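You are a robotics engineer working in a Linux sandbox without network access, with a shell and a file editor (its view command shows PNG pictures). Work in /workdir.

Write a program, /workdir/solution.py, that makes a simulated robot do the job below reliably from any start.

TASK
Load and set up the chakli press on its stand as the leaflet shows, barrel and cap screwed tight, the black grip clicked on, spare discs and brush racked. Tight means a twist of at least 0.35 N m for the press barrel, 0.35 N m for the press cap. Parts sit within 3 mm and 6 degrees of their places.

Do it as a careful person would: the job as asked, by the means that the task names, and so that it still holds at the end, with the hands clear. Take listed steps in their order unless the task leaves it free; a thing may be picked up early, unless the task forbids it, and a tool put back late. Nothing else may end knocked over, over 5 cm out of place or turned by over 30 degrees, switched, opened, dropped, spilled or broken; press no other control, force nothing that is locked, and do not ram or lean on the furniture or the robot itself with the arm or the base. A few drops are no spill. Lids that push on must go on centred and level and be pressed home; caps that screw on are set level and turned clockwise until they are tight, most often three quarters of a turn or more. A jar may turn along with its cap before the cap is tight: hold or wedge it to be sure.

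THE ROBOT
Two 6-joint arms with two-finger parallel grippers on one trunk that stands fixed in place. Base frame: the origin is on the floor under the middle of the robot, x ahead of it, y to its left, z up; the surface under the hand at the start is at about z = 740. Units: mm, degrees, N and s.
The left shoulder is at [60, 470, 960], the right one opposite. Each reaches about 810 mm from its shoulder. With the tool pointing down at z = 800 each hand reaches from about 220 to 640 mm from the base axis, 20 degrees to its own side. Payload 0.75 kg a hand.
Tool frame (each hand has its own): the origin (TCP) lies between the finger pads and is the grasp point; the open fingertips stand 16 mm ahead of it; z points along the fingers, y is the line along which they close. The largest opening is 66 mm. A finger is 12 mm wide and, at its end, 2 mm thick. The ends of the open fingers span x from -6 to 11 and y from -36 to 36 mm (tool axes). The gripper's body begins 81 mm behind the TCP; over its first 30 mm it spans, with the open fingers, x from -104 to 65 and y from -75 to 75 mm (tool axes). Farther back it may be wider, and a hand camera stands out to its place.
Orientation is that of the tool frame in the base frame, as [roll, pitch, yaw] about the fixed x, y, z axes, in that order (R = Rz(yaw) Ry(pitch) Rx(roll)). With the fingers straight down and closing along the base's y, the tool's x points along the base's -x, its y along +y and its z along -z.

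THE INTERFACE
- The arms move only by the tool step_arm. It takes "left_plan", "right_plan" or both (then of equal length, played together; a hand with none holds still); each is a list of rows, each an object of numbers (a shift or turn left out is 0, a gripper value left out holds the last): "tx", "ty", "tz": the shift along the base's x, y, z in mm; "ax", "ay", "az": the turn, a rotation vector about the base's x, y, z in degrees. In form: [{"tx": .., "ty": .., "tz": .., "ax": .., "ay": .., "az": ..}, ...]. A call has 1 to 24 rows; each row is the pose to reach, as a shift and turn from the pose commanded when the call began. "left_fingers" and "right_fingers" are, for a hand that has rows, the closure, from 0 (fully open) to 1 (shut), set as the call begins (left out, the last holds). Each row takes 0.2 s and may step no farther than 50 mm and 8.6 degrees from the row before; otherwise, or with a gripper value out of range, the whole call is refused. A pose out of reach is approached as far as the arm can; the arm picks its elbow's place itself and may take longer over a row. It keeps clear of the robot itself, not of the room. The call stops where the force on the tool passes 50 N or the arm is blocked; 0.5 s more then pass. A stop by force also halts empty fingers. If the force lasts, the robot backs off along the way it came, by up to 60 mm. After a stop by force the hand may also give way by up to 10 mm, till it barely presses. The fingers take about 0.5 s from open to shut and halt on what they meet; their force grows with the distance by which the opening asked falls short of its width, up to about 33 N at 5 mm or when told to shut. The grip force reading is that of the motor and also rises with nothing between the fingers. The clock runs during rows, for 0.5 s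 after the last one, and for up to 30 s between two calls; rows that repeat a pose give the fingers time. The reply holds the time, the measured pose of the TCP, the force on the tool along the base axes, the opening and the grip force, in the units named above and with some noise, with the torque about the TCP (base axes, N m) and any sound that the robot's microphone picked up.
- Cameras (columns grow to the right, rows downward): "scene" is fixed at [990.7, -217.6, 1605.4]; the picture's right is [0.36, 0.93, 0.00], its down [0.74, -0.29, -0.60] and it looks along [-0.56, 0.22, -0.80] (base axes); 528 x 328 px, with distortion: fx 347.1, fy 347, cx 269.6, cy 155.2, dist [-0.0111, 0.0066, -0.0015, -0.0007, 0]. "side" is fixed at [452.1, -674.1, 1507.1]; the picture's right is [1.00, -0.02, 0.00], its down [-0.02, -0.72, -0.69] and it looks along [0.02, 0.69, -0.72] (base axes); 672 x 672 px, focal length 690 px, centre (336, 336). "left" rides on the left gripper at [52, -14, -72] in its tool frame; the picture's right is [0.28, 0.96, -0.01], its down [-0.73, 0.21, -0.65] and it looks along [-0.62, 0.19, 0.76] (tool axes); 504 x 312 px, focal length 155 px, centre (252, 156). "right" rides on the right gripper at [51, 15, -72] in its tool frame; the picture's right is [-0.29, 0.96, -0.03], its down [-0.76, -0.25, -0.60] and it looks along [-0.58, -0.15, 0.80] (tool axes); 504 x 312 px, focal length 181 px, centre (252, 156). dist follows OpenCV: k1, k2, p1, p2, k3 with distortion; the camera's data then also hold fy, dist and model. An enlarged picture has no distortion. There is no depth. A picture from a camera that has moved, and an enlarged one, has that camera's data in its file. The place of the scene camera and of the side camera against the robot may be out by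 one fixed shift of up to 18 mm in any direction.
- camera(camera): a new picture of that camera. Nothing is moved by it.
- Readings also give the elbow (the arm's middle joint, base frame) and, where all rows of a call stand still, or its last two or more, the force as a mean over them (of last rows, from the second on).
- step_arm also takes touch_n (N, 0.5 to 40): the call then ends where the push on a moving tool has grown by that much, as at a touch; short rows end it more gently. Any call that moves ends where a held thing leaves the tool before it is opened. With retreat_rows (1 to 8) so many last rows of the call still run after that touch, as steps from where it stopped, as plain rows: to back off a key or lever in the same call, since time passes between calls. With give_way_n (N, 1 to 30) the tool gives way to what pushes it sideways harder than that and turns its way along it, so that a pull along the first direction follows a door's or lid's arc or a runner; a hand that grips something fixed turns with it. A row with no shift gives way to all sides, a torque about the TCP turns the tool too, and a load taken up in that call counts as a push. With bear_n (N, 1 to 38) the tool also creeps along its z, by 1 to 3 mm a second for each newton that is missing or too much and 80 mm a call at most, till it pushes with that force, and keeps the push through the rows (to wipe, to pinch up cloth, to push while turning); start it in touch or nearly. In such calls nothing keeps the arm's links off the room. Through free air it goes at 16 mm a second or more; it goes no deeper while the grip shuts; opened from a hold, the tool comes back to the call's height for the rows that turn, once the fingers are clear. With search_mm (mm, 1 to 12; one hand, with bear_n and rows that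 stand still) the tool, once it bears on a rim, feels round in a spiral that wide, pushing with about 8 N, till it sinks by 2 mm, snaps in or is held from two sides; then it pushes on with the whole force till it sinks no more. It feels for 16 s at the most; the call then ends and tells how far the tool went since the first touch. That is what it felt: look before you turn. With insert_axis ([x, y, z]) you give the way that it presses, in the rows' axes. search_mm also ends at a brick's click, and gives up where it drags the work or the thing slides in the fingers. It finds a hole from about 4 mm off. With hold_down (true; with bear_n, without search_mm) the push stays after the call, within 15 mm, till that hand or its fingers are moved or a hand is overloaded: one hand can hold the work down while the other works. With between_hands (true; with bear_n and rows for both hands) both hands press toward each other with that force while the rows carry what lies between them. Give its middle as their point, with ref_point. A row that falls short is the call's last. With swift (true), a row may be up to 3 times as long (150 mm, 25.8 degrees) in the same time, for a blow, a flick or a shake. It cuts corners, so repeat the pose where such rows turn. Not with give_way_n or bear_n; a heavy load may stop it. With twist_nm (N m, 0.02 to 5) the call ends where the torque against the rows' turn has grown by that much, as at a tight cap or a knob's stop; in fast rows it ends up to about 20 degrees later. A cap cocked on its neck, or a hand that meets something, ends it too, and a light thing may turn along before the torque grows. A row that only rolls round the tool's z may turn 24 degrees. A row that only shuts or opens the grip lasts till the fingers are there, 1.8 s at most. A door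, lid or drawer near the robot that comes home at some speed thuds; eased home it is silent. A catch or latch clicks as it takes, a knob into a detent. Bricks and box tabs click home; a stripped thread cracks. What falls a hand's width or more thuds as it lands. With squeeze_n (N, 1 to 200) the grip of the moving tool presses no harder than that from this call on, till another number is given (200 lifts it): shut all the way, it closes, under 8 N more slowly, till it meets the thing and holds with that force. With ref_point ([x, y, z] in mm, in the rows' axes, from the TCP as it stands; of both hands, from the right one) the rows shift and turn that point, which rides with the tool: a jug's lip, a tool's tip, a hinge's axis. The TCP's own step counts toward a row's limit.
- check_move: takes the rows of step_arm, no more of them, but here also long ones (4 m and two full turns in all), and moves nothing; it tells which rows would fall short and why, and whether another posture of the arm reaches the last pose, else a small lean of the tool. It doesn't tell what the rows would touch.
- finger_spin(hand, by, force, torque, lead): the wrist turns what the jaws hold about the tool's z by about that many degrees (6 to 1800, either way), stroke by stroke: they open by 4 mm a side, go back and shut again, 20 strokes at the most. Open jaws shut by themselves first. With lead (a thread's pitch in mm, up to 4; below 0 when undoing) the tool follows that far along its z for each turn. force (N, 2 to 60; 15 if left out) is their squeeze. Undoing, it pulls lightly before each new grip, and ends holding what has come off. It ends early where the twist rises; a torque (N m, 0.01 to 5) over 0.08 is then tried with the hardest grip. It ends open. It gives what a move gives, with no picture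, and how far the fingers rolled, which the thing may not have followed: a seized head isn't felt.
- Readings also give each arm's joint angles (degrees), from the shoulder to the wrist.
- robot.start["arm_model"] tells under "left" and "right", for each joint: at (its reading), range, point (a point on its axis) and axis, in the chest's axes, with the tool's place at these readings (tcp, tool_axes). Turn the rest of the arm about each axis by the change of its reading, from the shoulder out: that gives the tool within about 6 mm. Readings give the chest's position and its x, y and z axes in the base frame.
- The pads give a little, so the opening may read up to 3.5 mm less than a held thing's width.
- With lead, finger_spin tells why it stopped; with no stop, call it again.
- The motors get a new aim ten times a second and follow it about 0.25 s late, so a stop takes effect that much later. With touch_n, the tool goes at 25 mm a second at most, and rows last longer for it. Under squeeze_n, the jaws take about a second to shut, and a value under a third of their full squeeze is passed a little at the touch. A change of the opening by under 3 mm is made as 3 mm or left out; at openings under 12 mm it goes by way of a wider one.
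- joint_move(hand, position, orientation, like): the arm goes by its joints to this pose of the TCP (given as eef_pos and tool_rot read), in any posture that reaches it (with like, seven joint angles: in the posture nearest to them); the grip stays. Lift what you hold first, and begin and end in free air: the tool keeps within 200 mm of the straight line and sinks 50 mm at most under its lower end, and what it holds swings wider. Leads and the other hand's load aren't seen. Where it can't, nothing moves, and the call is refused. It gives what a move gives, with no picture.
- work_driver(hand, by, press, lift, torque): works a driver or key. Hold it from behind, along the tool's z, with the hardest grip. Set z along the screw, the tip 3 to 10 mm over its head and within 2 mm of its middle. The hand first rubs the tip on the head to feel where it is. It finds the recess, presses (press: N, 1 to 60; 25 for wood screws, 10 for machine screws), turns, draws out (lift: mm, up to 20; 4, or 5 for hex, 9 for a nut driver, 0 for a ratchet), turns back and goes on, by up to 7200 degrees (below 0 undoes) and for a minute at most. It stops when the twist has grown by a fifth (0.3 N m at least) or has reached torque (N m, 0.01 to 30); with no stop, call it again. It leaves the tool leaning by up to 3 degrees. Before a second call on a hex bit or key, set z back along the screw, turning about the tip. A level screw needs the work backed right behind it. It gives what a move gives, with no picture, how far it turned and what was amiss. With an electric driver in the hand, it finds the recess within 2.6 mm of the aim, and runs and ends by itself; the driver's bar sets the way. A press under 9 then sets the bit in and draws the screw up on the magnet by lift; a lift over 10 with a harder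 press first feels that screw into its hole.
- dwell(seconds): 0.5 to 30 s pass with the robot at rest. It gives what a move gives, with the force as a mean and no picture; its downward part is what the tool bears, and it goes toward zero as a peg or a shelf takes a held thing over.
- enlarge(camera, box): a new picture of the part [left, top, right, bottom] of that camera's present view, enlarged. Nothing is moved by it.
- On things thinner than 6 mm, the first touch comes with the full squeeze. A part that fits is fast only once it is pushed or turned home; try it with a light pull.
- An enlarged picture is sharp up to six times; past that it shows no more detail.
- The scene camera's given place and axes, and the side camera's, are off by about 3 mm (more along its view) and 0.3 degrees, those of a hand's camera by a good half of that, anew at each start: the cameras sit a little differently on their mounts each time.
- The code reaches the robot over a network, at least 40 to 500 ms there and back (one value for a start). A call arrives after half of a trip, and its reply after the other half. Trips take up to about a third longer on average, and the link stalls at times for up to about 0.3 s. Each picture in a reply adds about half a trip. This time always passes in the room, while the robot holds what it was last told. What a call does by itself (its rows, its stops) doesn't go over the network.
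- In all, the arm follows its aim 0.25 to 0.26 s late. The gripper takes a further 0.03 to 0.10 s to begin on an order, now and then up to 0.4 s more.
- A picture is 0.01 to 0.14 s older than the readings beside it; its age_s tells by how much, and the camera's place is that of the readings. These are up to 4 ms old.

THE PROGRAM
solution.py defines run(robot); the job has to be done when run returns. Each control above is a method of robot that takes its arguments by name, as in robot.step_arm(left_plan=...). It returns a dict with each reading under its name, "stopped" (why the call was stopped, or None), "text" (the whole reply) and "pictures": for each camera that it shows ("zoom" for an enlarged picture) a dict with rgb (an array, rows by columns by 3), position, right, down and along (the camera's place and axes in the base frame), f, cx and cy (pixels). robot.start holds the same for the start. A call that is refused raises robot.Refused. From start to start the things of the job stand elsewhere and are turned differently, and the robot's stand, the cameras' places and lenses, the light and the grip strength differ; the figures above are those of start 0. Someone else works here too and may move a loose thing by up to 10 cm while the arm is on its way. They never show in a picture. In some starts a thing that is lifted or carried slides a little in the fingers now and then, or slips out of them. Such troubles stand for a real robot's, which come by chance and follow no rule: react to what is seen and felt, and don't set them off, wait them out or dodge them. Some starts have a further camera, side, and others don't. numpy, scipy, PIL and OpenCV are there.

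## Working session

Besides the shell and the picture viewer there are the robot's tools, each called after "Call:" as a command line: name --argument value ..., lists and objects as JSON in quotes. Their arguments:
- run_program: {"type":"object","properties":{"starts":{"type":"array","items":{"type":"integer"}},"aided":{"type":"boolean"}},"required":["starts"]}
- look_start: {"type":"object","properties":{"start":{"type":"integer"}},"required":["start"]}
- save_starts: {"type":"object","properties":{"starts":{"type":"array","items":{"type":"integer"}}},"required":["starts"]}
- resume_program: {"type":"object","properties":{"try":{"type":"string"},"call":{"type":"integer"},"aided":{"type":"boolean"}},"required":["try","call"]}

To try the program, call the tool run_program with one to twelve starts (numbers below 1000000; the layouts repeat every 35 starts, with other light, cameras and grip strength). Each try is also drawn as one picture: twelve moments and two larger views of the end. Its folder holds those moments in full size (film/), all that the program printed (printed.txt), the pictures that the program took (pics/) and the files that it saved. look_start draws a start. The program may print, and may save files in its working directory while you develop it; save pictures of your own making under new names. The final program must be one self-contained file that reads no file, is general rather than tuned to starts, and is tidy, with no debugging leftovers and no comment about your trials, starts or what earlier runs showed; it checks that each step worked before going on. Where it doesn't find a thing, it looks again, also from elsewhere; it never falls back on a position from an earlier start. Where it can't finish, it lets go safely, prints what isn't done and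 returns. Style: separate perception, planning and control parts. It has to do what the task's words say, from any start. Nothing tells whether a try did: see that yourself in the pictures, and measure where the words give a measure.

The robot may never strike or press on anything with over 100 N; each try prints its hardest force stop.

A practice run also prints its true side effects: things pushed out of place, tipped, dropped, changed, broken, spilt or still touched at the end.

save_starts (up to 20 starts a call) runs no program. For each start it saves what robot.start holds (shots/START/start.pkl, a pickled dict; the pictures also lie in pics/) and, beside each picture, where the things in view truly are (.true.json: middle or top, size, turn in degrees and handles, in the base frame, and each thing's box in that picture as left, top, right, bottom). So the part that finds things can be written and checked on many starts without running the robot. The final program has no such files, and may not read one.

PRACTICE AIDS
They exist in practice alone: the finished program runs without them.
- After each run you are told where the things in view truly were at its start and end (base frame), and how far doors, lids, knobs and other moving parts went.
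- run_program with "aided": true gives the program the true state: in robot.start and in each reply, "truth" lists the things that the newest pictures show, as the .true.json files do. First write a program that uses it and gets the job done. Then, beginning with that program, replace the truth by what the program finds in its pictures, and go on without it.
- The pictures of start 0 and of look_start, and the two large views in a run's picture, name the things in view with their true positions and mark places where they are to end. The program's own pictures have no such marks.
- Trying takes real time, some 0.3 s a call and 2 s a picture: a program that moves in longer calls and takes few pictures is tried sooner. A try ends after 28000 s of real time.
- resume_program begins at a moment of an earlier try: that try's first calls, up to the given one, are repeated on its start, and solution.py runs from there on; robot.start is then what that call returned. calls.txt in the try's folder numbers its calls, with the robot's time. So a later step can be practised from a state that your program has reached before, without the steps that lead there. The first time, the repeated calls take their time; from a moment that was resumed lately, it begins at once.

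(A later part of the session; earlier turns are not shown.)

```bash
cd /workdir && cat src/j_skills.py
```

```text
# ============================================================================ control: handling

HOVER = 16.0    # how high over its first rim a part is held to be looked at
PECKS = np.r_[np.zeros((2, 3)), polygon(1, 0, 4)[[0, 2, 1, 3]]]
LEAST_TWIST = 0.42      # the twist that the task asks for, with the wrist's own friction


def holding(arm):
    """Whether the fingers stand as far apart as the part that they took is wide."""
    width = arm.hold.width * arm.load.scale
    return max(0.55, width - (12 if arm.load.kind.soft else 4.5)) < arm.gap < width + 3


class Hands(Scout):
    """The skills: take, carry, put in, let go, screw, click on."""

    def take(self, move):
        """Close the fingers on a part. Tells whether it did, or found the part elsewhere and needs a new plan."""
        part, arm, scene = move.part, move.arm, self.scene
        gap = opening(move.hold, part.scale)
        planned = part.pose
        if abs(arm.gap - gap) > 3:
            arm.set_gap(gap, squeeze_n=200)
        self.travel(arm, backed_off(arm, part.pose @ move.grasp, 80))
        views = []
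        for distance in (35, None):
            views.append(arm.look(np.vstack(part.solids()), 12))
            if not self.see(part, views):
                self.refind_stand() if part is scene.stand else self.refind(part)
                return False
            if (np.array(part.offset(part.pose, planned)) > 8).any():
                return False
            if distance:
                arm.line_to(backed_off(arm, part.pose @ move.grasp, distance), 80)
        tool = part.pose @ move.grasp
        self.close_in(arm, tool, move.hold.depth + 9, abs(gap - move.hold.width * part.scale) / 2)
        if move.hold.grounded:
            arm.line_to(shift(-Z * 1.5) @ tool, 10, force=-3 * Z)
        slide = inverse(tool) @ arm.pose
        if move.hold.inside:
            arm.widen(move.hold.width * part.scale)
        else:
            arm.set_gap(0, rows=4, squeeze_n=4 if part.kind.soft else 200)
        say("  closed", part.name, "gap", arm.gap, "of", move.hold.width * part.scale, difference(slide, np.eye(4)))  # DEV
        arm.load, arm.hold = part, move.hold
        arm.grasp = move.grasp @ motion(difference(slide, np.eye(4)) * [1, 0, 1, 0, 1, 0])
        if not holding(arm):
            raise Mishap(f"the fingers did not close on the {part.name}")
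        return True

    def see(self, part, views):
        if part is self.scene.stand:
            return self.see_stand(views[-1], 8)
        found = self.scene.refine(part, views[-1:], 8)
        if found.good and len(views) > 1 and part.offset(found.pose, part.pose)[0] < 3:
            found = self.scene.refine(part, views)
        if found.good:
            part.pose = part.settled(found.pose)
        return found.good

    def close_in(self, arm, tool, above, play):
        """Bring the open fingers down round a part."""
        for _ in range(3):
            self.settle(arm, shift(Z * above) @ tool, min(2.5, 0.5 * play))
            arm.line_to(tool, 20)
            if length((arm.pose - tool)[:3, 3]) > 1.5:
                arm.line_to(tool, 10)
            if length((arm.pose - tool)[:3, 3]) < 3:
                return
        raise Mishap("the fingers did not get round the part")

    @staticmethod
    def settle(arm, tool, tolerance, tries=4):
        """Come down to a pose in free air, again if the joints stick too far beside it."""
        for attempt in range(tries):
            if attempt:
                arm.line_to(shift(Z * 5) @ tool, 30, rest=0)
            arm.line_to(tool, 15 if attempt else 40)
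            say("   settle", difference(arm.pose, tool))  # DEV
            if length((arm.pose - tool)[:2, 3]) < tolerance:
                break

    def check_load(self, arm):
        """See how the part sits in the fingers. Returns by how many mm it has slid."""
        part, tool = arm.load, arm.pose
        if not holding(arm):
            raise Mishap(f"the {part.name} has slipped out")
        before = part.pose = tool @ inverse(arm.grasp)
        squash = min(1, (arm.gap + 1) / (arm.hold.width * part.scale)) if part.kind.soft else 1
        found = match_held(part, arm.look(np.vstack(part.solids()), 10), tool, squash, 0.3 if arm.hold.flat else 1.5)
        say("  held", part.name, found.score, int(found.shown), arm.gap, carry(found.pose - part.pose, part.middle) @ arm.pose[:3, :3], difference(found.pose, part.pose)[3:] @ arm.pose[:3, :3])  # DEV
        if found.good:
            part.pose, arm.grasp = found.pose, inverse(found.pose) @ tool
        elif found.score < 0.3:
            raise Mishap(f"the {part.name} is not in the fingers as it was taken")
        return np.linalg.norm(carry(part.pose - before, part.shape.corners), axis=1).max()

    def bring(self, arm, goal, height):
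        """Carry the held part over a pose. Returns the turn, of those that leave it the same, that it has there."""
        for _ in range(3):
            alike = self.planner.best_alike(arm, goal)
            if alike is None:
                raise Mishap(f"the {arm.load.name} cannot be set down as it is held")
            self.travel(arm, arm.chain.within_reach(shift(Z * (height + HOVER)) @ goal @ alike @ arm.grasp, 20), 120)
            if self.check_load(arm) < 5:
                break
        return alike

    def pass_rim(self, arm, place, spread, depth=6):
        """Lower the held part past a rim that it meets within `spread` mm of this place. Tells whether it went in."""
        for attempt, aside in enumerate(spread * PECKS):
            tool = place @ arm.grasp
            aim = shift(aside) @ tool
            self.settle(arm, shift(Z * 4) @ aim, 1.2, 2)
            if attempt % 2 and self.check_load(arm) > 2:
                break
            for deep in (depth / 2, depth):
                arm.line_to(shift(-Z * deep) @ aim, 12, learn=False)
                say("   rim", attempt, difference(arm.pose, tool)[:3] @ self.scene.stand.pose[:3, :3], difference(arm.pose, tool)[3:])  # DEV
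                if (arm.pose - tool)[2, 3] < -depth / 2:
                    return True
        return False

    @staticmethod
    def set_down(arm, tool, slack):
        """Lower the held part till it rests. Tells whether that is within `slack` mm of this pose of the tool."""
        for push in (2, 5, 8):
            arm.line_to(shift(-Z * 1.5) @ tool, 30, force=-push * Z)
            say("   down", push, difference(arm.pose, tool))  # DEV
            if (arm.pose - tool)[2, 3] < slack:
                return True
        return arm.hold.flat and (arm.pose - tool)[2, 3] < slack + 5

    def hang(self, arm, tool, slack):
        """Hold a part still at a pose, or as much higher as the fingers need to open. Tells whether it got there."""
        fingers = carry(tool, hand_points(round(arm.gap), arm.side))
        room = 3.5 if arm.load.kind.soft else 1.2
        tool = shift(Z * max(0, Relief(self.scene, arm.load).overlap(fingers, 0) + room)) @ tool
        self.settle(arm, tool, 0.7, 10)
        if (arm.pose - tool)[2, 3] < -0.5:
            arm.line_to(shift(Z * 0.5) @ tool, 10)
        return (arm.pose - tool)[2, 3] < slack

    def let_go(self, arm, drop=0.0):
        """Open the fingers, little by little if the part has a drop to fall, and draw back to where the hand sees it."""
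        part, tool = arm.load, arm.pose
        part.pose, arm.load = shift(-Z * drop) @ tool @ inverse(arm.grasp), None
        if not drop:
            arm.exert(tool)
        else:
            arm.widen(arm.hold.width * part.scale + 1)
            if part.kind.soft:
                arm.line_to(shift(Z * 10) @ tool, 30)
        arm.set_gap(opening(arm.hold, part.scale), rows=3)
        arm.line_to(arm.chain.within_reach(shift(Z * 25) @ tool, 20), 40)
        self.travel(arm, backed_off(arm, tool, 85), 100)

    def put_aside(self, arm, place):
        alike = self.bring(arm, place, 14 * (arm.load.kind is DISC))
        self.set_down(arm, place @ alike @ arm.grasp, 4)
        self.let_go(arm)

    def lay_down(self, arm):
        """Put what a hand holds on a free place, going by feel."""
        arm.load.pose = arm.pose @ inverse(arm.grasp)
        place = self.planner.resting_place(arm)
        if place is not None:
            tool = place @ self.planner.best_alike(arm, place) @ arm.grasp
            self.travel(arm, arm.chain.within_reach(shift(Z * 25) @ tool, 20), 120)
            self.set_down(arm, tool, 4)
        self.let_go(arm)

    def end_stroke(self, arm):
        part, seated = arm.load, arm.load.pose
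        self.let_go(arm)
        part.pose = seated
        self.check_stand(arm)

    def screw(self, part, tightening):
        """Turn a part down its thread, stroke by stroke, until it has borne the twist long enough."""
        beats = tightening.beats
        for _ in range(20):
            part.pose = part.settled(part.pose)
            move, angle = self.planner.stroke(part, tightening.holds)
            if not np.isfinite(move.cost):
                raise Stuck(f"the {part.name} cannot be reached to turn it")
            if not self.take(move):
                raise Mishap(f"the {part.name} is not where it was")
            arm = move.arm
            begun = arm.q[5]  # DEV
            if self.spin(arm, angle):
                beats = self.tighten(arm, tightening, beats)
            say("  stroke", part.name, arm.name, angle, begun - arm.q[5], beats)  # DEV
            self.end_stroke(arm)
            if beats <= 0:
                return
        raise Stuck(f"the {part.name} does not get tight")

    @staticmethod
    def spin(arm, angle):
        """Turn the held part clockwise down its thread. Tells whether the twist has risen."""
        start = arm.pose
        axis = (start @ inverse(arm.grasp))[:3, 3]
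        arm.exert(start, 3)
        path = [shift(-Z * LEAD * a / 360) @ turn(-Z * a, axis) @ start for a in np.linspace(0, angle, 60)[1:]]
        reply = arm.follow(arm.chain.solve(np.array(path)), 34, force=-3 * Z, twist_nm=0.2)
        return bool(reply["stopped"]) or arm.torque[2] > 0.2

    @staticmethod
    def tighten(arm, tightening, beats):
        """Keep up the twist on the held part for some beats, or till it turns on or slips far. Returns those left.

        A beat in which the pads slip counts the less, the weaker the twist was.
        """
        start, turned = arm.pose, 0
        axis = (start @ inverse(arm.grasp))[:3, 3]
        asked = wanted = tightening.twist
        for _ in range(3 * tightening.beats + 10):
            arm.exert(shift(Z * (arm.pose - start)[2, 3]) @ turn(-Z * turned, axis) @ start, tightening.push, asked)
            turned = difference(start, arm.pose)[5]
            beats -= np.interp(arm.torque[2], [LEAST_TWIST, 0.82 * wanted], [0, 1])
            asked = min(asked + np.clip(0.5 * (wanted - arm.torque[2]), -0.3, 0.07), 1.3 * wanted)
            say("   twist", turned, arm.torque[2], arm.force[2], (arm.pose - start)[2, 3])  # DEV
            if beats <= 0 or turned > 32:
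                break
        return beats

    def click_on(self, grip, rod):
        """Press the grip home while the other hand pinches the rod, which spares the dough."""
        cost, holder, pinch, presser, press = self.planner.brace(rod, carry(grip.pose, Z * GRIP_HEIGHT * grip.scale))
        say("brace", cost, holder.name, holder.chain.solve(pinch).round(), pinch[:3, 2], presser.chain.solve(press).round())  # DEV
        if not np.isfinite(cost):
            raise Stuck("the press cannot be reached with both hands")
        holder.set_gap(WIDEST, squeeze_n=200)
        presser.set_gap(0, squeeze_n=200)
        self.travel(holder, pinch @ shift(-Z * 60))
        try:
            self.pinch(holder, pinch, ROD_WIDTH * grip.scale)
            pinched, self.active = holder.pose, None
            self.travel(presser, presser.chain.within_reach(shift(Z * 25) @ press, 20), 120)
            self.press(presser, press)
            holder.line_to(shift(Z) @ pinched, 15, force=2 * Z)
            say("  lifted", difference(holder.pose, pinched))  # DEV
        finally:
            if self.active is presser:
                self.park()
            self.active = holder
            holder.set_gap(WIDEST, rows=3)
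            holder.line_to(pinch @ shift(-Z * 60), 60)

    @staticmethod
    def pinch(arm, tool, width):
        """Reach level for an upright rod and close on it, a little higher or lower if the fingers meet something."""
        for higher in (0, 2, -2, 4):
            for _ in range(4):
                arm.line_to(shift(Z * (higher + 4)) @ tool @ shift(-Z * 6), 50, rest=0)
                arm.line_to(shift(Z * higher) @ tool, 15)
                say("   pinch", difference(arm.pose, tool)[:3] @ tool[:3, :3])  # DEV
                if length((arm.pose - tool)[:3, 3] - Z * higher) < 1.5:
                    break
            arm.set_gap(0, rows=4)
            say("   pinched", arm.gap, difference(arm.pose, tool)[:3] @ tool[:3, :3])  # DEV
            if abs(arm.gap + 1 - width) < 3:
                return
            arm.set_gap(WIDEST, rows=3)
        raise Mishap("the fingers did not close on the plunger's rod")

    def press(self, arm, tool):
        """Push down with the shut fingers, harder and harder until there is a snap."""
        self.settle(arm, shift(Z * 5) @ tool, 1.5)
        arm.line_to(tool, 15, force=-2 * Z)
        for push in range(4, 47, 3):
            if arm.snapped or arm.force[2] > 37 or (tool - arm.pose)[2, 3] > 11:
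                break
            arm.exert(shift(Z * (arm.pose - tool)[2, 3]) @ tool, push)
            say("   press", push, arm.force[2], difference(arm.pose, tool)[:3])  # DEV
        arm.exert(arm.pose)
        arm.line_to(arm.chain.within_reach(shift(Z * 25) @ tool, 20), 40)

    def drag_stand(self, move):
        stand = self.scene.stand
        goal = shift(move) @ stand.pose
        for _ in range(3):
            relief = Relief(self.scene, stand)
            plan = self.planner.best_move(stand, *(self.planner.hold_costs(stand, pose, relief)
                                                   for pose in (stand.pose, goal)))
            say("drag", move, plan.cost)  # DEV
            if np.isfinite(plan.cost) and self.take(plan):
                break
        else:
            raise Mishap("the stand could not be taken")
        arm, start = plan.arm, plan.arm.pose
        way = (goal - stand.pose)[:3, 3]
        pull = 11 * unit(way)
        for share in [*np.linspace(0, 1, int(length(way) / 30) + 2)[1:], 1, 1]:
            aim = shift(share * way) @ start
            arm.line_to(aim, 40, force=pull - (3 + 0.4 * length(pull)) * Z)
            lag = (aim - arm.pose)[:3, 3]
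            pull += 0.18 * lag * [1, 1, 0]
            say("  dragged", lag, pull, arm.gap, arm.force)  # DEV
            if lag[2] < -3.5 or length(pull) > 25 or (share == 1 and length(lag) < 5):
                break
        self.release_stand(arm)
        say("  stand now", difference(stand.pose, goal))  # DEV

    def release_stand(self, arm):
        stand, before = self.scene.stand, self.scene.stand.pose
        self.let_go(arm)
        after, stand.pose = stand.pose, before
        self.scene.move_stand(shift([*after[:2, 3], before[2, 3]]) @ turn(Z * heading(after[:, 0])))
        self.refind_stand()
```

```bash
cd /workdir && cat src/z_job.py; cat devhead.py devtail.py build.py ed.py
```

```text
# ============================================================================ the job

@dataclass
class Step:
    """One picture of the leaflet. A place is given as a part that is already there and a point in its frame."""
    part: Part
    rims: list          # the places where the part meets a rim on its way down
    seat: tuple
    drop: float = 0.0   # how far above its seat it is let go, where the fingers cannot follow it down
    slack: float = 2.0  # how far short of its seat it may rest before it is screwed or pressed home
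    attitude: np.ndarray = field(default_factory=lambda: np.eye(4))
    done: bool = False


def leaflet_steps(scene):
    stand, middle = scene.stand, POCKET * [1, 1, 0]
    ring, star, barrel, dough, plunger, wing, cap, grip, brush = scene.parts[len(SLOTS):]
    scene.parts[:len(SLOTS)] = sorted(scene.parts[:len(SLOTS)], key=lambda disc: disc.centre[0])
    on_edge = turn(Y * 90) @ shift(-scene.parts[0].middle)
    return [*(Step(disc, [(stand, slot + Z * 22.5)], (stand, slot + Z * 9), attitude=on_edge)
              for disc, slot in zip(scene.parts, SLOTS)),
            Step(ring, [(stand, middle)], (stand, POCKET)),
            Step(star, [], (ring, Z * 5.6), drop=14.5),
            Step(barrel, [(ring, Z * 17.8)], (ring, Z * 8), slack=6.5),
            Step(dough, [(barrel, Z * 85)], (barrel, Z * 0), drop=49.5, slack=5),
            Step(plunger, [(barrel, Z * 88)], (barrel, Z * 58.2), slack=3),
            Step(wing, [(barrel, Z * 87.3)], (barrel, Z * 70.2), attitude=turn(Z * 1.5)),
            Step(cap, [(plunger, Z * 71), (barrel, Z * 88)], (barrel, Z * 76.5), slack=7),
            Step(grip, [(plunger, Z * 88)], (plunger, Z * 74), slack=3.5),
            Step(brush, [(stand, SOCKET + Z * 18)], (stand, SOCKET), slack=4)]


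class Job(Hands):
    """Works through the leaflet, checks each step and tries it again after a mishap."""

    steps = ()

    def work(self):
        self.persist(self.get_bearings)
        self.steps = leaflet_steps(self.scene)
        self.persist(self.arrange_stand)
        self.order_discs()
        fastenings = {BARREL: self.screw_barrel, DOUGH: self.retighten_barrel, CAP: self.screw_cap, GRIP: self.click_grip}
        for step in self.steps:
            if step.part.kind is DISC and SKIP_DISCS:  # DEV
                continue  # DEV
            for arm in self.arms:
                arm.snapped = False
            self.persist(self.mount, step)
            if step.part.kind in fastenings:
                self.persist(fastenings[step.part.kind], step)
            step.done = True

    def persist(self, action, *arguments):
        for _ in range(6):
            try:
                self.recover()
                return action(*arguments)
            except Mishap as mishap:
                say("MISHAP", mishap)  # DEV
                reason = str(mishap)
        raise Stuck(reason)

    def step_of(self, kind):
        return next(step for step in self.steps if step.part.kind is kind)

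    def recover(self):
        """If a hand had a part when something went wrong: put it down, or find out where it fell."""
        arm = self.active
        if arm is None or arm.load is None:
            return
        part = arm.load
        if part is self.scene.stand:
            self.release_stand(arm)
        elif part.mounted:
            self.end_stroke(arm)
        elif holding(arm):
            self.lay_down(arm)
        else:
            self.let_go(arm)
            self.find_fallen(part)

    def find_fallen(self, part):
        """Find a part that has left the fingers: in its seat, if it hung over that, or round about."""
        last_seen = part.centre
        step = next(step for step in self.steps if step.part is part)
        seat = self.place_of(step, step.seat)
        if length((carry(seat, part.middle) - last_seen)[:2]) < 15:
            part.pose = seat
            if self.inspect(part):
                part.mounted = self.sits(step, step.slack)
                return
        self.refind(part, last_seen)

    def place_of(self, step, place, above=0.0):
        base, point = place
        scene = self.scene
        spot = carry(base.pose, point * scene.scale) + Z * above * scene.scale
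        return shift(spot) @ turn(Z * heading(scene.stand.pose[:, 0])) @ step.attitude

    def sits(self, step, slack=0.0):
        """Whether a part was last seen at its place, or no more than `slack` above it."""
        part, seat = step.part, self.place_of(step, step.seat)
        off = carry(part.pose - seat, part.middle)
        say("SITS", part.name, carry(inverse(self.scene.stand.pose), part.pose[:3, 3]) / part.scale, off, part.offset(part.pose, seat)[1])  # DEV
        return (length(off[:2]) < (5 if part.kind.soft else 3) and -3 < off[2] < max(2.5, slack + 1)
                and part.offset(part.pose, seat)[1] < 6)

    def arrange_stand(self):
        """Slide the stand to where both hands reach it well, after clearing its way."""
        for _ in range(6):
            way, blockers = self.planner.stand_shift()
            say("stand shift", way, [b.name for b in blockers], self.planner.stand_cost(self.scene.stand.pose), self.planner.stand_cost(shift(way) @ self.scene.stand.pose))  # DEV
            moves = [self.planner.clearing(part, self.planner.room_for_press(way)) for part in blockers]
            move = min([Move(np.inf), *moves], key=COST)
            if np.isfinite(move.cost):
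                if self.take(move):
                    self.put_aside(move.arm, move.stopover)
            elif way.any() and not blockers:
                self.drag_stand(way)
            else:
                return

    def order_discs(self):
        """Fill the slots toward the hand that takes the discs, so that the last one can serve to pass them on."""
        discs = self.steps[:len(SLOTS)]
        shoulder = self.handier(discs[0].part.centre).chain.shoulder
        first, last = (length(self.place_of(step, step.seat)[:3, 3] - shoulder) for step in (discs[0], discs[-1]))
        if first < last:
            self.steps[:len(SLOTS)] = discs[::-1]

    def fetch(self, step):
        part = step.part
        for _ in range(8):
            move = self.planner.move(part, self.place_of(step, step.seat, step.drop))
            if not np.isfinite(move.cost):
                raise Stuck(f"the {part.name} cannot be reached")
            say("STEP", move.part.name, move.cost, move.arm.name, move.hold.spot, move.hold.toward, move.stopover is not None and move.stopover[:3, 3], move.arm.chain.solve(move.part.pose @ move.grasp).round())  # DEV
            if self.take(move):
                if move.stopover is None:
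                    return move.arm
                self.put_aside(move.arm, move.stopover)
        raise Mishap(f"the {part.name} could not be taken")

    def see_base(self, arm, step):
        """With the part in hand, see exactly where the things are that it has to meet. Tells whether they stayed."""
        scene, hover = self.scene, arm.pose
        bases = [base for base in dict([*step.rims, step.seat]) if base.kind in (RING, BARREL)]
        lookout = self.planner.lookout(arm, [scene.stand, *bases])
        aside = length((lookout - hover)[:3, 3]) > 1
        say("  lookout", (lookout - hover)[:3, 3] @ hover[:3, :3])  # DEV
        if aside:
            self.travel(arm, lookout, 120)
        if not self.check_stand(arm):
            return False
        for base in bases:
            found = scene.refine(base, [arm.look(np.vstack(base.solids()), 6)], sigmas=(1.5, 1.5, 0, 0, 0, 2))
            if found.good and found.shown > 90:
                base.pose = found.pose
        if aside:
            self.travel(arm, hover, 120)
        return True

    def put_in(self, arm, step, spread):
        seat = self.place_of(step, step.seat, step.drop)
        top = self.place_of(step, step.rims[0]) if step.rims else seat
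        alike = self.bring(arm, seat, (top - seat)[2, 3])
        if not (self.see_base(arm, step)
                and all(self.pass_rim(arm, self.place_of(step, rim) @ alike, spread) for rim in step.rims)):
            return False
        tool = self.place_of(step, step.seat, step.drop) @ alike @ arm.grasp
        return self.hang(arm, tool, step.slack) if step.drop else self.set_down(arm, tool, step.slack)

    def mount(self, step):
        part = step.part
        if not part.mounted:
            arm = self.fetch(step)
            if not any(self.put_in(arm, step, spread) for spread in (0.8, 1.3, 0.8, 1.8)):
                raise Mishap(f"the {part.name} did not go in")
            part.mounted = True
            self.let_go(arm, step.drop * part.scale)
        if not self.inspect(part):
            self.refind(part)
        if not self.sits(step, step.slack):
            part.mounted = False
            raise Mishap(f"the {part.name} does not sit in its place")
        if part.kind in (RING, BARREL):
            part.pose = part.settled(part.pose)
        if part.kind is WING:
            self.inspect(self.scene.part(PLUNGER))

    def screw_barrel(self, step):
        self.screw(step.part, BARREL_HOME)
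        if not (self.inspect(step.part) and self.sits(step)):
            raise Mishap("the barrel is tight short of its seat")
        step.part.pose = step.part.settled(step.part.pose)

    def retighten_barrel(self, _):
        """The dough's weight settles the star disc, which eases the barrel on it."""
        self.screw(self.scene.part(BARREL), BARREL_AGAIN)

    def screw_cap(self, step):
        wing = self.scene.part(WING)
        self.screw(step.part, CAP_HOME)
        if not (self.inspect(step.part, wing) and self.sits(step)):
            raise Mishap("the cap is tight short of its seat")
        wing.pose = wing.settled(wing.pose, 10)
        if not self.sits(self.step_of(WING)):
            raise Stuck("the wing grip has turned along with the cap")
        self.inspect(self.scene.part(PLUNGER))

    def click_grip(self, step):
        grip, cap = step.part, self.scene.part(CAP)
        if not any(arm.snapped for arm in self.arms):
            self.click_on(grip, carry(cap.pose, Z * CAP_HEIGHT * cap.scale) + Z * 3)
        if not (self.inspect(grip) and self.sits(step) and any(arm.snapped for arm in self.arms)):
            raise Mishap("the black grip did not click on")

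    def finish(self):
        """Leave nothing in the fingers, and the hands clear of the work."""
        try:
            self.persist(self.park)
        except Stuck:
            self.active.load = None
            self.active.set_gap(WIDEST)
            self.persist(self.park)


def run(robot):
    job = Job(robot)
    for action in (job.work, job.finish):
        try:
            action()
        except Stuck as trouble:
            undone = [step.part.name for step in job.steps if not step.done] if job.steps else ["the whole job"]
            print(f"Stopped, because {trouble}. Not done: {', '.join(undone or ['parking the hands'])}.")
import os
os.environ['OPENBLAS_NUM_THREADS']='1'; os.environ['OMP_NUM_THREADS']='1'
SKIP_DISCS=False

# ---- development wrapper
import pickle as _pk, time as _tm, traceback as _tb
np.set_printoptions(precision=2,suppress=True,linewidth=200)
class _Rec:
    def __init__(s,robot):
        s._r=robot; s.start=robot.start; s.Refused=robot.Refused; s.f=open('log.pkl','wb'); s.n=0; s.clock=0; s.truth={}; s.last=robot.start
        s.t=open('log.txt','w'); s.put('start',{},robot.start)
    def put(s,n,k,r):
        r=dict(r)
        if r.get('pictures'): r['pictures']={c:{**p,'rgb':cv2.imencode('.png',np.ascontiguousarray(p['rgb']),[16,1])[1].tobytes()} for c,p in r['pictures'].items()}
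        _pk.dump((n,k,r),s.f); s.f.flush()
    def __getattr__(s,n):
        def f(**k):
            s.n+=1
            try: r=getattr(s._r,n)(**k)
            except s.Refused as e:
                s.put(n,k,{'refused':str(e)}); say('REFUSED',n,str(e)[:200]); raise
            s.put(n,k,r); s.clock=r.get('clock',s.clock); s.last=r
            if r.get('stopped'): say('STOPPED',n,r['stopped'])
            for l in r.get('text','').split('\n'):
                if any(w in l.lower() for w in ('sound','heard','thud','click','crack')): say('SOUND',l[:200])
            return r
        return f
def note(kind,*a): _pk.dump(('note',kind,a),REC.f)
def say(*a): print(f'[{REC.n} {REC.clock:.0f}s cpu{_tm.process_time():.0f}]',*[round(float(x),2) if isinstance(x,(float,np.floating)) else x for x in a],file=REC.t,flush=True)
def show(tag,contours,text=''):
    v=contours[0].view; im=v.rgb.copy()
    for c in contours:
        for u,s in zip(c.pixels,c.support()): cv2.circle(im,tuple((u*16).astype(int)),12,(0,255,0) if s>.4 else (255,0,255),-1,cv2.LINE_AA,4)
    cv2.putText(im,f'{REC.n} {tag} {text}',(3,14),0,.45,(0,255,255),1); os.makedirs('ov',exist_ok=True)
    cv2.imwrite(f'ov/{REC.n:04d}_{tag.replace(" ","_")}.jpg',im[...,::-1],[1,85])
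_run=run
def run(robot):
    global REC
    cv2.setNumThreads(1)
    REC=_Rec(robot)
    try: _run(REC)
    except Exception:
        say(_tb.format_exc()); print('CRASH',_tb.format_exc()[-300:])
    import resource
    say('END mem',resource.getrusage(0).ru_maxrss//1024)
"""build.py [exp/eN.py | final]"""
import sys,glob,re
a=sys.argv[1] if len(sys.argv)>1 else ''
src=''.join(open(f).read() for f in sorted(glob.glob('/workdir/src/[a-z]_*.py')))
if a=='final': out=''.join(l for l in src.splitlines(True) if not l.rstrip().endswith('# DEV'))
else: out=open('/workdir/devhead.py').read()+src+('\n'+open(a).read() if a else '')+open('/workdir/devtail.py').read()
compile(out,'solution.py','exec'); open('/workdir/solution.py','w').write(out); print(len(out.splitlines()),'lines')
def sub(f,a,b,n=1):
    s=open('/workdir/src/'+f).read(); assert a in s,(f,a); open('/workdir/src/'+f,'w').write(s.replace(a,b,n))
def between(f,a,b,new):
    s=open('/workdir/src/'+f).read(); i=s.index(a); j=s.index(b,i+1) if b else len(s); open('/workdir/src/'+f,'w').write(s[:i]+new+s[j:])
```

```bash
cd /workdir && ls runs | tail -15 && cat lg && grep -n "STEP\|MISHAP\|SITS\|SOUND" runs/030_start5/log.txt | tail -40
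```

```text
028_start5
028_start6
028_start7
030_start0
030_start13
030_start14
030_start15
030_start17
030_start20
030_start22
030_start23
030_start4
030_start5
030_start7
030_start8
#!/bin/bash
# lg RUN [from-call [to-call]] : compact log
awk -v a=${2:-0} -v b=${3:-99999} '{n=substr($1,2)+0; if($1~/^\[/)keep=(n>=a&&n<=b); if(keep)print}' /workdir/runs/$1/log.txt | sed -E 's/^\[([0-9]+) [0-9]+s cpu[0-9]+\]/\1/; s/\[ +/[/g; s/ +\]/]/g; s/([0-9]\.[0-9])[0-9]([] ])/\1\2/2g' | tr -s ' '
126:[269 487s cpu28] SITS spare disc [-14.93  47.73   9.03] [0.76 1.59 0.02] 0.06
127:[269 487s cpu28] STEP spare disc 2.11 right [13.   0.   1.2] [-1.  0.  0.] False [-33.  36.  88.  -0.  56.  65.]
142:[294 529s cpu28] SITS spare disc [-43.34  47.63   9.17] [0.34 1.61 0.17] 0.17
143:[294 529s cpu28] STEP spare disc 1.28 right [13.   0.   1.2] [-1.  0.  0.] False [-34.  31.  96.  -0.  52.  63.]
160:[319 569s cpu29] SITS spare disc [-70.41  47.56   8.99] [ 1.22  1.27 -0.01] 0.18
161:[319 569s cpu29] STEP ring 0.13 left [ 0.  0. 14.] [ 0.  0. -1.] False [19. 43. 78.  0. 59. 19.]
176:[348 619s cpu30] SITS ring [  0.54 -30.28  -6.52] [ 0.41 -0.42  0.49] 0.25
177:[348 619s cpu30] STEP star disc 1.13 right [0.  0.  1.2] [ 0.  0. -1.] False [-47.  37.  91.   0.  53.  -1.]
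191:[375 662s cpu30] SITS star disc [  0.83 -30.74  -1.46] [ 0.48 -0.84 -0.55] 0.25
192:[375 662s cpu30] STEP barrel 5.92 left [ 0.  0. 34.] [-0.87  0.   -0.5 ] False [ -6.  53.  64.   9.  94. 155.]
209:[408 724s cpu31] SITS barrel [  0.45 -29.46   4.06] [0.27 0.72 2.59] 0.19
266:[494 874s cpu33] SITS barrel [ -0.06 -30.12   0.65] [-0.51  0.22 -0.84] 0.16
267:[494 874s cpu33] STEP dough 0.26 left [ 0.  0. 48.] [ 0.  0. -1.] False [  0.   3. 141.  -0.  36.   0.]
283:[523 924s cpu33] SITS dough [  0.04 -30.63   0.56] [-0.02 -0.24 -0.1 ] 0.17
302:[548 956s cpu34] STEP plunger 0.09 left [ 0.  0. 62.] [ 0.14  0.   -0.99] False [ 6. 33. 88.  1. 51. -4.]
317:[573 997s cpu35] SITS plunger [  0.23 -30.4   61.16] [-0.2   0.12  2.67] 0.43
318:[573 997s cpu35] STEP wing grip 1.2 left [39.5  0.   3. ] [-0.14  0.   -0.99] False [ 30.  18. 127. -11.  40. 130.]
333:[599 1040s cpu35] SITS wing grip [  0.17 -30.35  72.81] [ 0.21 -0.09  2.32] 1.36
336:[604 1047s cpu36] STEP cap 0.8 left [ 0.  0. 10.] [ 0.  0. -1.] False [28. 34. 98.  0. 48. -1.]
372:[655 1132s cpu37] SITS cap [  0.07 -30.59  81.12] [-0.29 -0.4   4.34] 0.31
410:[724 1267s cpu38] SITS cap [ -0.37 -30.39  77.46] [-0.67 -0.1   0.65] 0.38
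411:[724 1267s cpu38] SITS wing grip [ -0.08 -29.85  71.07] [-0.14  0.33  0.56] 0.67
414:[729 1274s cpu39] STEP black grip 0.52 right [ 0.  0. 16.] [ 0.28  0.   -0.96] False [-38.  48.  70. -16.  59. 101.]
429:[755 1320s cpu39] SITS black grip [ -1.48 -31.32 127.2 ] [-1.76 -0.88 -5.61] 0.53
430:[755 1320s cpu39] MISHAP the black grip does not sit in its place
431:[755 1320s cpu40] STEP black grip 0.1 left [ 0.  0. 16.] [ 0.14  0.   -0.99] False [58. 35. 65. -0. 72.  0.]
445:[780 1362s cpu40] SITS black grip [ -0.9  -29.66 127.69] [-0.64  0.56 -5.12] 0.41
446:[780 1362s cpu40] MISHAP the black grip does not sit in its place
447:[780 1362s cpu40] STEP black grip 0.09 left [ 0.  0. 16.] [ 0.14  0.   -0.99] False [58. 34. 66.  0. 71.  0.]
462:[804 1399s cpu41] SITS black grip [ -0.48 -29.37 127.78] [-0.16  0.72 -5.03] 0.46
463:[804 1399s cpu41] MISHAP the black grip does not sit in its place
464:[804 1399s cpu41] STEP black grip 0.09 left [ 0.  0. 16.] [ 0.14  0.   -0.99] False [58. 34. 66.  0. 71. -0.]
479:[830 1439s cpu41] SITS black grip [ -0.83 -29.65 127.81] [-0.62  0.56 -5.  ] 0.54
480:[830 1439s cpu41] MISHAP the black grip does not sit in its place
481:[830 1439s cpu42] STEP black grip 0.1 left [ 0.  0. 16.] [ 0.14  0.   -0.99] False [58. 34. 66. -0. 71.  1.]
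495:[854 1476s cpu42] SITS black grip [ -1.38 -29.4  128.27] [-1.12  0.98 -4.54] 0.71
496:[854 1476s cpu42] MISHAP the black grip does not sit in its place
497:[854 1476s cpu42] STEP black grip 0.1 left [ 0.  0. 16.] [ 0.14  0.   -0.99] False [58. 34. 66. -0. 71.  0.]
512:[879 1515s cpu43] SITS black grip [ -0.69 -30.29 127.56] [-0.62 -0.28 -5.25] 0.43
513:[879 1515s cpu43] MISHAP the black grip does not sit in its place
```

```bash
cd /workdir && tail -30 runs/030_start15/log.txt; cat tc.py ty.py ovs
```

```text
[349 655s cpu31] SITS ring [ -0.25 -30.57  -5.92] [-0.33 -0.56  1.12] 0.32
[349 655s cpu31] STEP star disc 0.65 right [0.  0.  1.2] [ 0.  0. -1.] False [-26.  27. 114.   0.  39.   2.]
[351 660s cpu31]   see star disc 0.9 288 [-0.13  0.1  -0.71] [ 0.1  -0.18 -0.86]
[353 662s cpu31]   see star disc 0.87 284 [-0.22 -0.18 -0.42] [ 0.13 -0.07 -0.  ]
[353 662s cpu31]   see star disc 0.89 572 [-0.1  -0.09 -0.24] [ 0.12 -0.12 -0.01]
[354 664s cpu31]    settle [ 0.19  0.3  -0.31 -0.12  0.01  0.04]
[356 668s cpu31]   closed star disc gap 45.2 of 46.7 [-0.44  0.42  0.26  0.09  0.05 -0.05]
[358 671s cpu31]   held star disc 0.89 250 45.2 [-0.08 -0.11  0.26] [-0.08 -0.12  0.18]
[358 671s cpu31]   lookout [ 40.06   0.69 -14.81]
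[360 674s cpu31]   see stand 0.79 [116] [-0.   -0.44 -0.27 -0.07]
[361 674s cpu31]   see ring 0.92 157 [0.16 0.03 0.  ] [-0.   0.   0.2]
[363 678s cpu32]    settle [-0.31 -0.42 -0.5  -0.16 -0.02  0.03]
[370 690s cpu32]   see stand 0.75 [186] [-0.54 -0.09  0.18  0.31]
[373 696s cpu32]   see star disc 0.89 308 [ 0.57  0.56 -1.14] [ 0.42  0.13 -0.62]
[373 696s cpu32] SITS star disc [  1.39 -31.1   -0.87] [ 1.54 -0.7  -0.56] 0.35
[373 696s cpu32] STEP barrel 4.52 left [ 0.  0. 34.] [ 0.77  0.   -0.64] False [ 30.  56.  64. -41.  74. -31.]
[378 709s cpu32]   see barrel 0.74 592 [ 4.93 -0.24  0.4 ] [-0.97 -0.07  0.75]
[380 711s cpu32]   see barrel 0.7 562 [ 0.15 -0.37 -0.26] [-0.16 -0.03  0.25]
[380 711s cpu32]   see barrel 0.72 1142 [ 0.06 -0.18 -0.09] [-0.69 -0.08  0.07]
[381 714s cpu32]    settle [ 0.54  0.23  0.07  0.22  0.17 -0.19]
[384 719s cpu32]   closed barrel gap 48.0 of 49.3 [ 0.46  0.22  0.17 -0.07  0.01 -0.07]
[387 726s cpu32]   held barrel 0.78 540 48.0 [-0.31  0.13  0.24] [ 0.06  0.36 -0.07]
[387 726s cpu32]   lookout [  0.88  68.87 -38.81]
[388 729s cpu32] resync True [ -9.47   0.51 -29.79   2.31   1.47  -0.55]
[390 730s cpu32]   see stand 0.4 [88] [ 11.37 -18.44   1.25   5.51]
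[392 734s cpu32]   see stand 0.42 [184] [-8.69 34.57  0.06 -5.59]
[394 739s cpu34]   see stand 0.42 [113] [-8.06 38.41 -1.17 -3.85]
[396 746s cpu35]   see stand 0.22 [270] [-11.39  15.27   0.43  -5.73]
[399 758s cpu36]    down 2 [ 0.57  1.01 -0.57  0.1   0.37  0.36]
[404 768s cpu36] END mem 205
"""tc.py RUN a b [thing] : compact call dump"""
import sys; from dev import *
i=-1;a,b=map(int,sys.argv[2:4])
for n,k,r in readlog(sys.argv[1],False):
    if n=='note': continue
    i+=1
    if a<=i<=b and n not in('enlarge','camera') and 'clock' in r:
        h=k.get('hand') or ('left' if 'left_plan' in k else 'right'); P=k.get(h+'_plan',[{}])
        T=[t for t in r.get('truth') or [] if sys.argv[4:] and sys.argv[4] in t['name']]
        t=min(T,key=lambda t:length(np.array(r[h+'_eef_pos'])-t['centre'])) if T else None
        print(i,n[:4],h[0],len(P),np.array(list(P[-1].values())[:3]).round(0),{x:(round(y,2) if isinstance(y,float) else y) for x,y in k.items() if 'plan' not in x and x not in('hand','position','orientation','like')},'->',r[h+'_eef_pos'],'F',r[h+'_ft_force'],'gap',r[h+'_finger_gap'],r[h+'_grasp_force'],(r['stopped'] or '')[8:18],(t['centre'],t['yaw'],t['tilt']) if t else '')
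    if i>b: break
import sys; sys.path.insert(0,'/workdir')
from dev import *
# ty.py RUN from to names : z and yaw only, when changed
run,a,b=sys.argv[1],int(sys.argv[2]),int(sys.argv[3]); i=-1; last=None
for n,k,r in readlog(run,False):
    if n=='note': continue
    i+=1
    if not a<=i<=b or not r.get('truth'): continue
    s=' '.join(f"{w} z{t['centre'][2]} y{t['yaw']} t{t['tilt']}|" for w in sys.argv[4:] for t in r.get('truth',[]) if w in t['name'])
    if s!=last: print(i,n[:4],s)
    last=s
#!/usr/bin/env python
# ovs RUN n n n ... [RUN n n] : sheet of overlays (or raw pics) for call numbers
import sys,glob,cv2,numpy as np
ims=[]
for a in sys.argv[1:]:
    if 'start' in a: run=a; continue
    f=glob.glob(f'/workdir/runs/{run}/film/{a[1:]}_*') if a[0]=='f' else (a[0]!='r' and glob.glob(f'/workdir/runs/{run}/ov/{int(a):04d}_*')) or glob.glob(f'/workdir/runs/{run}/pics/{int(a.lstrip("r")):03d}_*.png')
    im=cv2.imread(f[0]); k=min(504/im.shape[1],312/im.shape[0]); im=cv2.resize(im,None,fx=k,fy=k,interpolation=cv2.INTER_AREA); o=np.zeros((312,504,3),np.uint8); o[:im.shape[0],:im.shape[1]]=im; ims.append(o)
c=min(3,len(ims)) if len(ims)!=4 else 2; ims+=[ims[0]*0]*(-len(ims)%c)
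cv2.imwrite('/workdir/v/a.jpg',np.vstack([np.hstack(ims[i:i+c]) for i in range(0,len(ims),c)]))
```

```bash
cd /workdir && ./lg 030_start5 604 755 | grep -v twist | cut -c1-150; python ty.py 030_start5 570 756 dough plunger | head -40
```

```text
604 see plunger 0.36 822 [-0.2 -0.1 -0.6] [-1.7 0.1 0.0]
604 STEP cap 0.8 left [0. 0. 10.] [0. 0. -1.] False [28. 34. 98. 0. 48. -1.]
607 see cap 0.78 550 [-0.0 0.0 0.5] [-0.0 -0.4 -0.]
609 see cap 0.8 572 [-0.17 0.0 -0.2] [-0.1 -0.2 -0.0]
609 see cap 0.79 1125 [-0.0 0. -0.1] [-0.1 -0.2 -0.0]
610 settle [-0.45 0.5 1.1 0.0 0.0 -0.1]
612 closed cap gap 55.4 of 56.35 [-0.0 0.2 -0.8 0. -0.0 0.1]
614 held cap 0.8 542 55.4 [0.26 0.1 0.0] [-0.0 -0.1 -0.]
614 lookout [0. 0. 0.]
615 see stand 0.85 [79] [0.3 -0.1 0.0 -0.0]
616 see barrel 0.66 167 [0.9 -0.3 0.] [0. -0. 0.]
617 settle [-1.42 0.5 -1.7 0.2 0.1 -0.1]
619 settle [-1.02 0.6 -2.4 0.2 0.0 0.0]
620 rim 0 [0.59 -1.0 -0.9] [-0.3 -0.2 0.0]
621 rim 0 [1.25 -1.5 -2.1] [-0.5 -0.3 0.0]
622 settle [-0.35 -0.0 -1.4 0.1 0.1 0.0]
623 held cap 0.82 542 55.4 [0.0 0. -0.0] [-0.0 0. -0.]
624 rim 1 [0.36 -0. -1.9] [-0.2 -0.0 0.0]
625 rim 1 [1.08 -0.5 -3.1] [-0.4 -0.4 0.0]
626 settle [3.97 -7.1 25.4 -3.0 -1.8 0.0]
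628 settle [3.58 -6.1 22.9 -2.7 -1.6 -0.1]
629 rim 0 [4.02 -5.6 16.5] [-2.5 -1.4 0.1]
630 rim 0 [4.6 -6.21 16.0] [-2.5 -1.4 0.0]
631 settle [1.2 -2.76 13.0 -1.3 -0.8 -0.0]
633 settle [2.27 -3.8 12.6 -1.6 -0.8 0.3]
634 held cap 0.72 407 55.4 [2.8 -0.0 0.1] [-0.3 -37.6 -0.1]
637 held cap 0.77 445 55.4 [0.4 0.0 2.7] [-0.0 -4.1 -0.0]
637 lookout [74.58 -3.2 26.0]
639 see stand 0.67 [170] [-0.4 0.2 0.0 -0.0]
640 see barrel 0.69 330 [-0.6 0.4 0.] [0. -0. 0.0]
642 settle [-0.44 0.6 -0.9 0.3 -0.0 0.1]
643 rim 0 [-0.86 0.4 -3.8] [0.3 -0.0 0.1]
644 settle [-0.26 0.4 -0.9 0.3 0.0 0.1]
645 rim 0 [-0.66 0.1 -3.2] [0.1 0.1 0.1]
646 down 2 [0.34 -0.3 4.5 -0.0 0.9 1.1]
652 see stand 0.75 [186] [0.7 0.1 -0.3 0.0]
655 see cap 0.78 1077 [-0.7 0.1 -0.3] [-0.0 -1.2 -0.0]
655 SITS cap [0.07 -30.5 81.1] [-0.2 -0.4 4.3] 0.31
658 see cap 0.77 507 [0.1 -0.1 0.3] [0.8 -0.1 -0.0]
660 see cap 0.79 512 [-0.0 -0.1 -0.0] [0.4 -0.0 -0.0]
660 see cap 0.78 1025 [-0.0 -0.0 -0.0] [0.6 -0.0 -0.0]
661 settle [0.03 -0.1 1.9 -0.1 -0.1 0.0]
663 closed cap gap 55.4 of 56.35 [-0.0 0.1 -1.4 0.0 0.1 -0.]
667 stroke cap left 290 289.54 5
672 see stand 0.68 [138] [0.4 -0.8 -0.0 -0.0]
675 see cap 0.76 510 [-0.6 0.8 -1.4] [0.7 0.0 0.0]
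677 see cap 0.78 510 [-0.1 -0.0 -0.1] [0.5 -0.0 -0.0]
677 see cap 0.78 1025 [-0.0 -0.0 -0.0] [0.6 0.0 -0.0]
678 settle [0.12 0.7 1.6 0.0 0.0 0.2]
680 closed cap gap 55.4 of 56.35 [0.1 -0.6 -0.9 -0.0 -0.1 0.0]
684 stroke cap left 290 289.4 5
689 see stand 0.74 [114] [-0.2 0.6 0.4 0.0]
692 see cap 0.75 442 [0.3 -0.5 -2.1] [0.9 -0.0 0.0]
694 see cap 0.79 445 [-0.0 0.0 -0.1] [0.6 -0.0 -0.0]
694 see cap 0.78 887 [-0.0 0.0 -0.1] [0.7 -0. -0.0]
695 settle [0.93 -0.9 0.3 0.0 0.0 -0.1]
698 closed cap gap 55.8 of 56.35 [-0.4 0.3 1.9 -0.1 -0.2 0.0]
700 STOPPED step_arm stopped in row 24 (left hand): the torque grew by the amount asked; the commanded pose is now the measured one
711 stroke cap left 290 97.02 -0.58
715 resync False [-0.54 0.1 -4.4 0.4 0.1 1.5]
717 see stand 0.67 [212] [-0.3 -0.0 -0.2 -0.0]
719 see stand 0.72 [185] [0.3 -0.0 -0.0 0.0]
724 see cap 0.79 932 [-0.0 0.1 -0.1] [0.0 -0.3 -0.0]
724 see wing grip 0.68 787 [-0.0 0.5 -1.7] [1.9 0.4 -1.6]
724 SITS cap [-0.37 -30.3 77.4] [-0.6 -0.1 0.6] 0.38
724 SITS wing grip [-0.08 -29.8 71.0] [-0.1 0.3 0.5] 0.67
726 see stand 0.7 [81] [-0.77 -0.0 0.2 0.1]
729 see plunger 0.44 477 [-0.1 0.1 -2.4] [0.3 -0.1 0.0]
729 STEP black grip 0.52 right [0. 0. 16.] [0.2 0. -0.9] False [-38. 48. 70. -16. 59. 101.]
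734 see black grip 0.83 300 [-4.1 0.2 1.5] [-1.1 5.0 0.1]
736 see black grip 0.77 297 [0.2 0.1 0.0] [0.2 0.5 -0.0]
736 see black grip 0.81 597 [0.1 0.0 0.0] [0.2 0.4 -0.0]
737 settle [0.85 -0.1 0.5 -0.2 -0.0 -0.1]
739 closed black grip gap 40.6 of 42.26 [-0.4 -0.0 -0.9 -0. 0.1 0.1]
741 held black grip 0.67 270 40.6 [-0.3 -0.2 -0.5] [0.1 0.1 -0.0]
741 lookout [0. 0. 0.]
742 see stand 0.68 [281] [0.9 -1.4 -0.4 -0.1]
743 settle [-0.44 0.1 -1.2 -0.4 0.1 0.0]
744 rim 0 [-0.37 1. -2.3] [-0.0 -0.0 0.0]
745 rim 0 [-0.61 0.1 -6.2] [-0.1 0.0 -0.0]
746 down 2 [-0.39 -0.0 -4.9 -0.2 0.2 0.0]
752 see stand 0.73 [118] [1.4 0.7 0.8 -0.1]
755 see black grip 0.8 605 [-1.33 -0.7 -0.6] [-0. -0.6 0.0]
755 SITS black grip [-1.48 -31.3 127.2] [-1.7 -0.8 -5.6] 0.53
755 MISHAP the black grip does not sit in its place
755 STEP black grip 0.1 left [0. 0. 16.] [0.14 0. -0.9] False [58. 35. 65. -0. 72. 0.]
570 enla dough z803.0 y166.0 t0| plunger z878.0 y176.0 t0|
584 step dough z803.0 y166.0 t0| plunger z878.0 y176.0 t7|
588 step dough z803.0 y166.0 t0| plunger z878.0 y176.0 t6|
620 step dough z802.0 y166.0 t0| plunger z876.0 y176.0 t8|
621 step dough z801.0 y166.0 t0| plunger z875.0 y176.0 t8|
624 step dough z802.0 y166.0 t0| plunger z875.0 y176.0 t7|
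625 step dough z801.0 y166.0 t0| plunger z874.0 y176.0 t8|
626 step dough z796.0 y166.0 t3| plunger z864.0 y176.0 t14|
627 step dough z795.0 y165.0 t3| plunger z863.0 y176.0 t12|
628 step dough z795.0 y165.0 t4| plunger z862.0 y176.0 t13|
629 step dough z797.0 y165.0 t6| plunger z865.0 y175.0 t17|
631 step dough z797.0 y165.0 t5| plunger z865.0 y175.0 t14|
632 step dough z796.0 y165.0 t5| plunger z865.0 y175.0 t13|
633 step dough z796.0 y165.0 t5| plunger z864.0 y175.0 t14|
635 step dough z798.0 y165.0 t3| plunger z868.0 y175.0 t0|
644 step dough z799.0 y165.0 t3| plunger z869.0 y175.0 t0|
645 step dough z799.0 y165.0 t3| plunger z870.0 y175.0 t0|
646 step dough z799.0 y166.0 t3| plunger z870.0 y175.0 t0|
665 step dough z799.0 y165.0 t3| plunger z870.0 y175.0 t0|
700 step dough z799.0 y166.0 t3| plunger z870.0 y175.0 t0|
701 step dough z799.0 y165.0 t3| plunger z870.0 y175.0 t0|
702 step dough z799.0 y165.0 t3| plunger z870.0 y174.0 t0|
706 step dough z799.0 y164.0 t3| plunger z870.0 y174.0 t0|
709 step dough z799.0 y164.0 t3| plunger z870.0 y173.0 t0|
712 step dough z799.0 y165.0 t3| plunger z870.0 y174.0 t0|
```

```bash
cd /workdir && python tc.py 030_start15 384 397 stand; ./ovs 030_start15 387 390 392 394 396
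```

```text
384 step l 4 [0. 0. 0.] {'left_fingers': 1.0, 'squeeze_n': 200} -> [576.6, 314.5, 771.7] F [-9.2, 6.2, 1.5] gap 48.0 32.7  ([421.0, -85.0, 756.0], -4.0, 0)
385 step l 13 [ -41. -265.   86.] {} -> [530.5, 53.2, 825.3] F [3.2, -3.3, -7.4] gap 48.0 33.1  ([421.0, -85.0, 756.0], -4.0, 0)
386 step l 13 [-125. -167.  -28.] {} -> [410.7, -116.2, 822.7] F [-2.1, 4.3, 0.6] gap 48.0 33.3  ([421.0, -85.0, 756.0], -4.0, 0)
388 step l 8 [ 1. 75. 36.] {} -> [402.0, -40.8, 817.9] F [7.1, -21.0, -17.5] gap 48.0 32.2  ([414.0, -44.0, 756.0], -10.0, 0)
389 join l 1 [] {} -> [412.7, -39.0, 844.4] F [5.6, -9.2, -7.9] gap 48.0 32.9  ([414.0, -44.0, 756.0], -10.0, 0)
391 step l 14 [-46.  54. 193.] {} -> [370.8, 6.9, 1038.0] F [0.4, -0.8, -6.5] gap 48.0 33.3  ([414.0, -44.0, 756.0], -10.0, 0)
393 step l 14 [-27. -27. -18.] {} -> [344.4, -17.0, 1038.4] F [2.0, -3.6, 0.8] gap 48.0 32.8  ([414.0, -44.0, 756.0], -10.0, 0)
395 step l 24 [48. 32. 17.] {} -> [392.3, 11.7, 1038.7] F [8.3, -11.3, 0.7] gap 48.0 32.6  ([414.0, -44.0, 756.0], -10.0, 0)
397 step l 16 [  61.   69. -173.] {} -> [450.9, 85.7, 885.7] F [0.2, -0.6, 0.4] gap 48.0 33.5  ([414.0, -44.0, 756.0], -10.0, 0)
```

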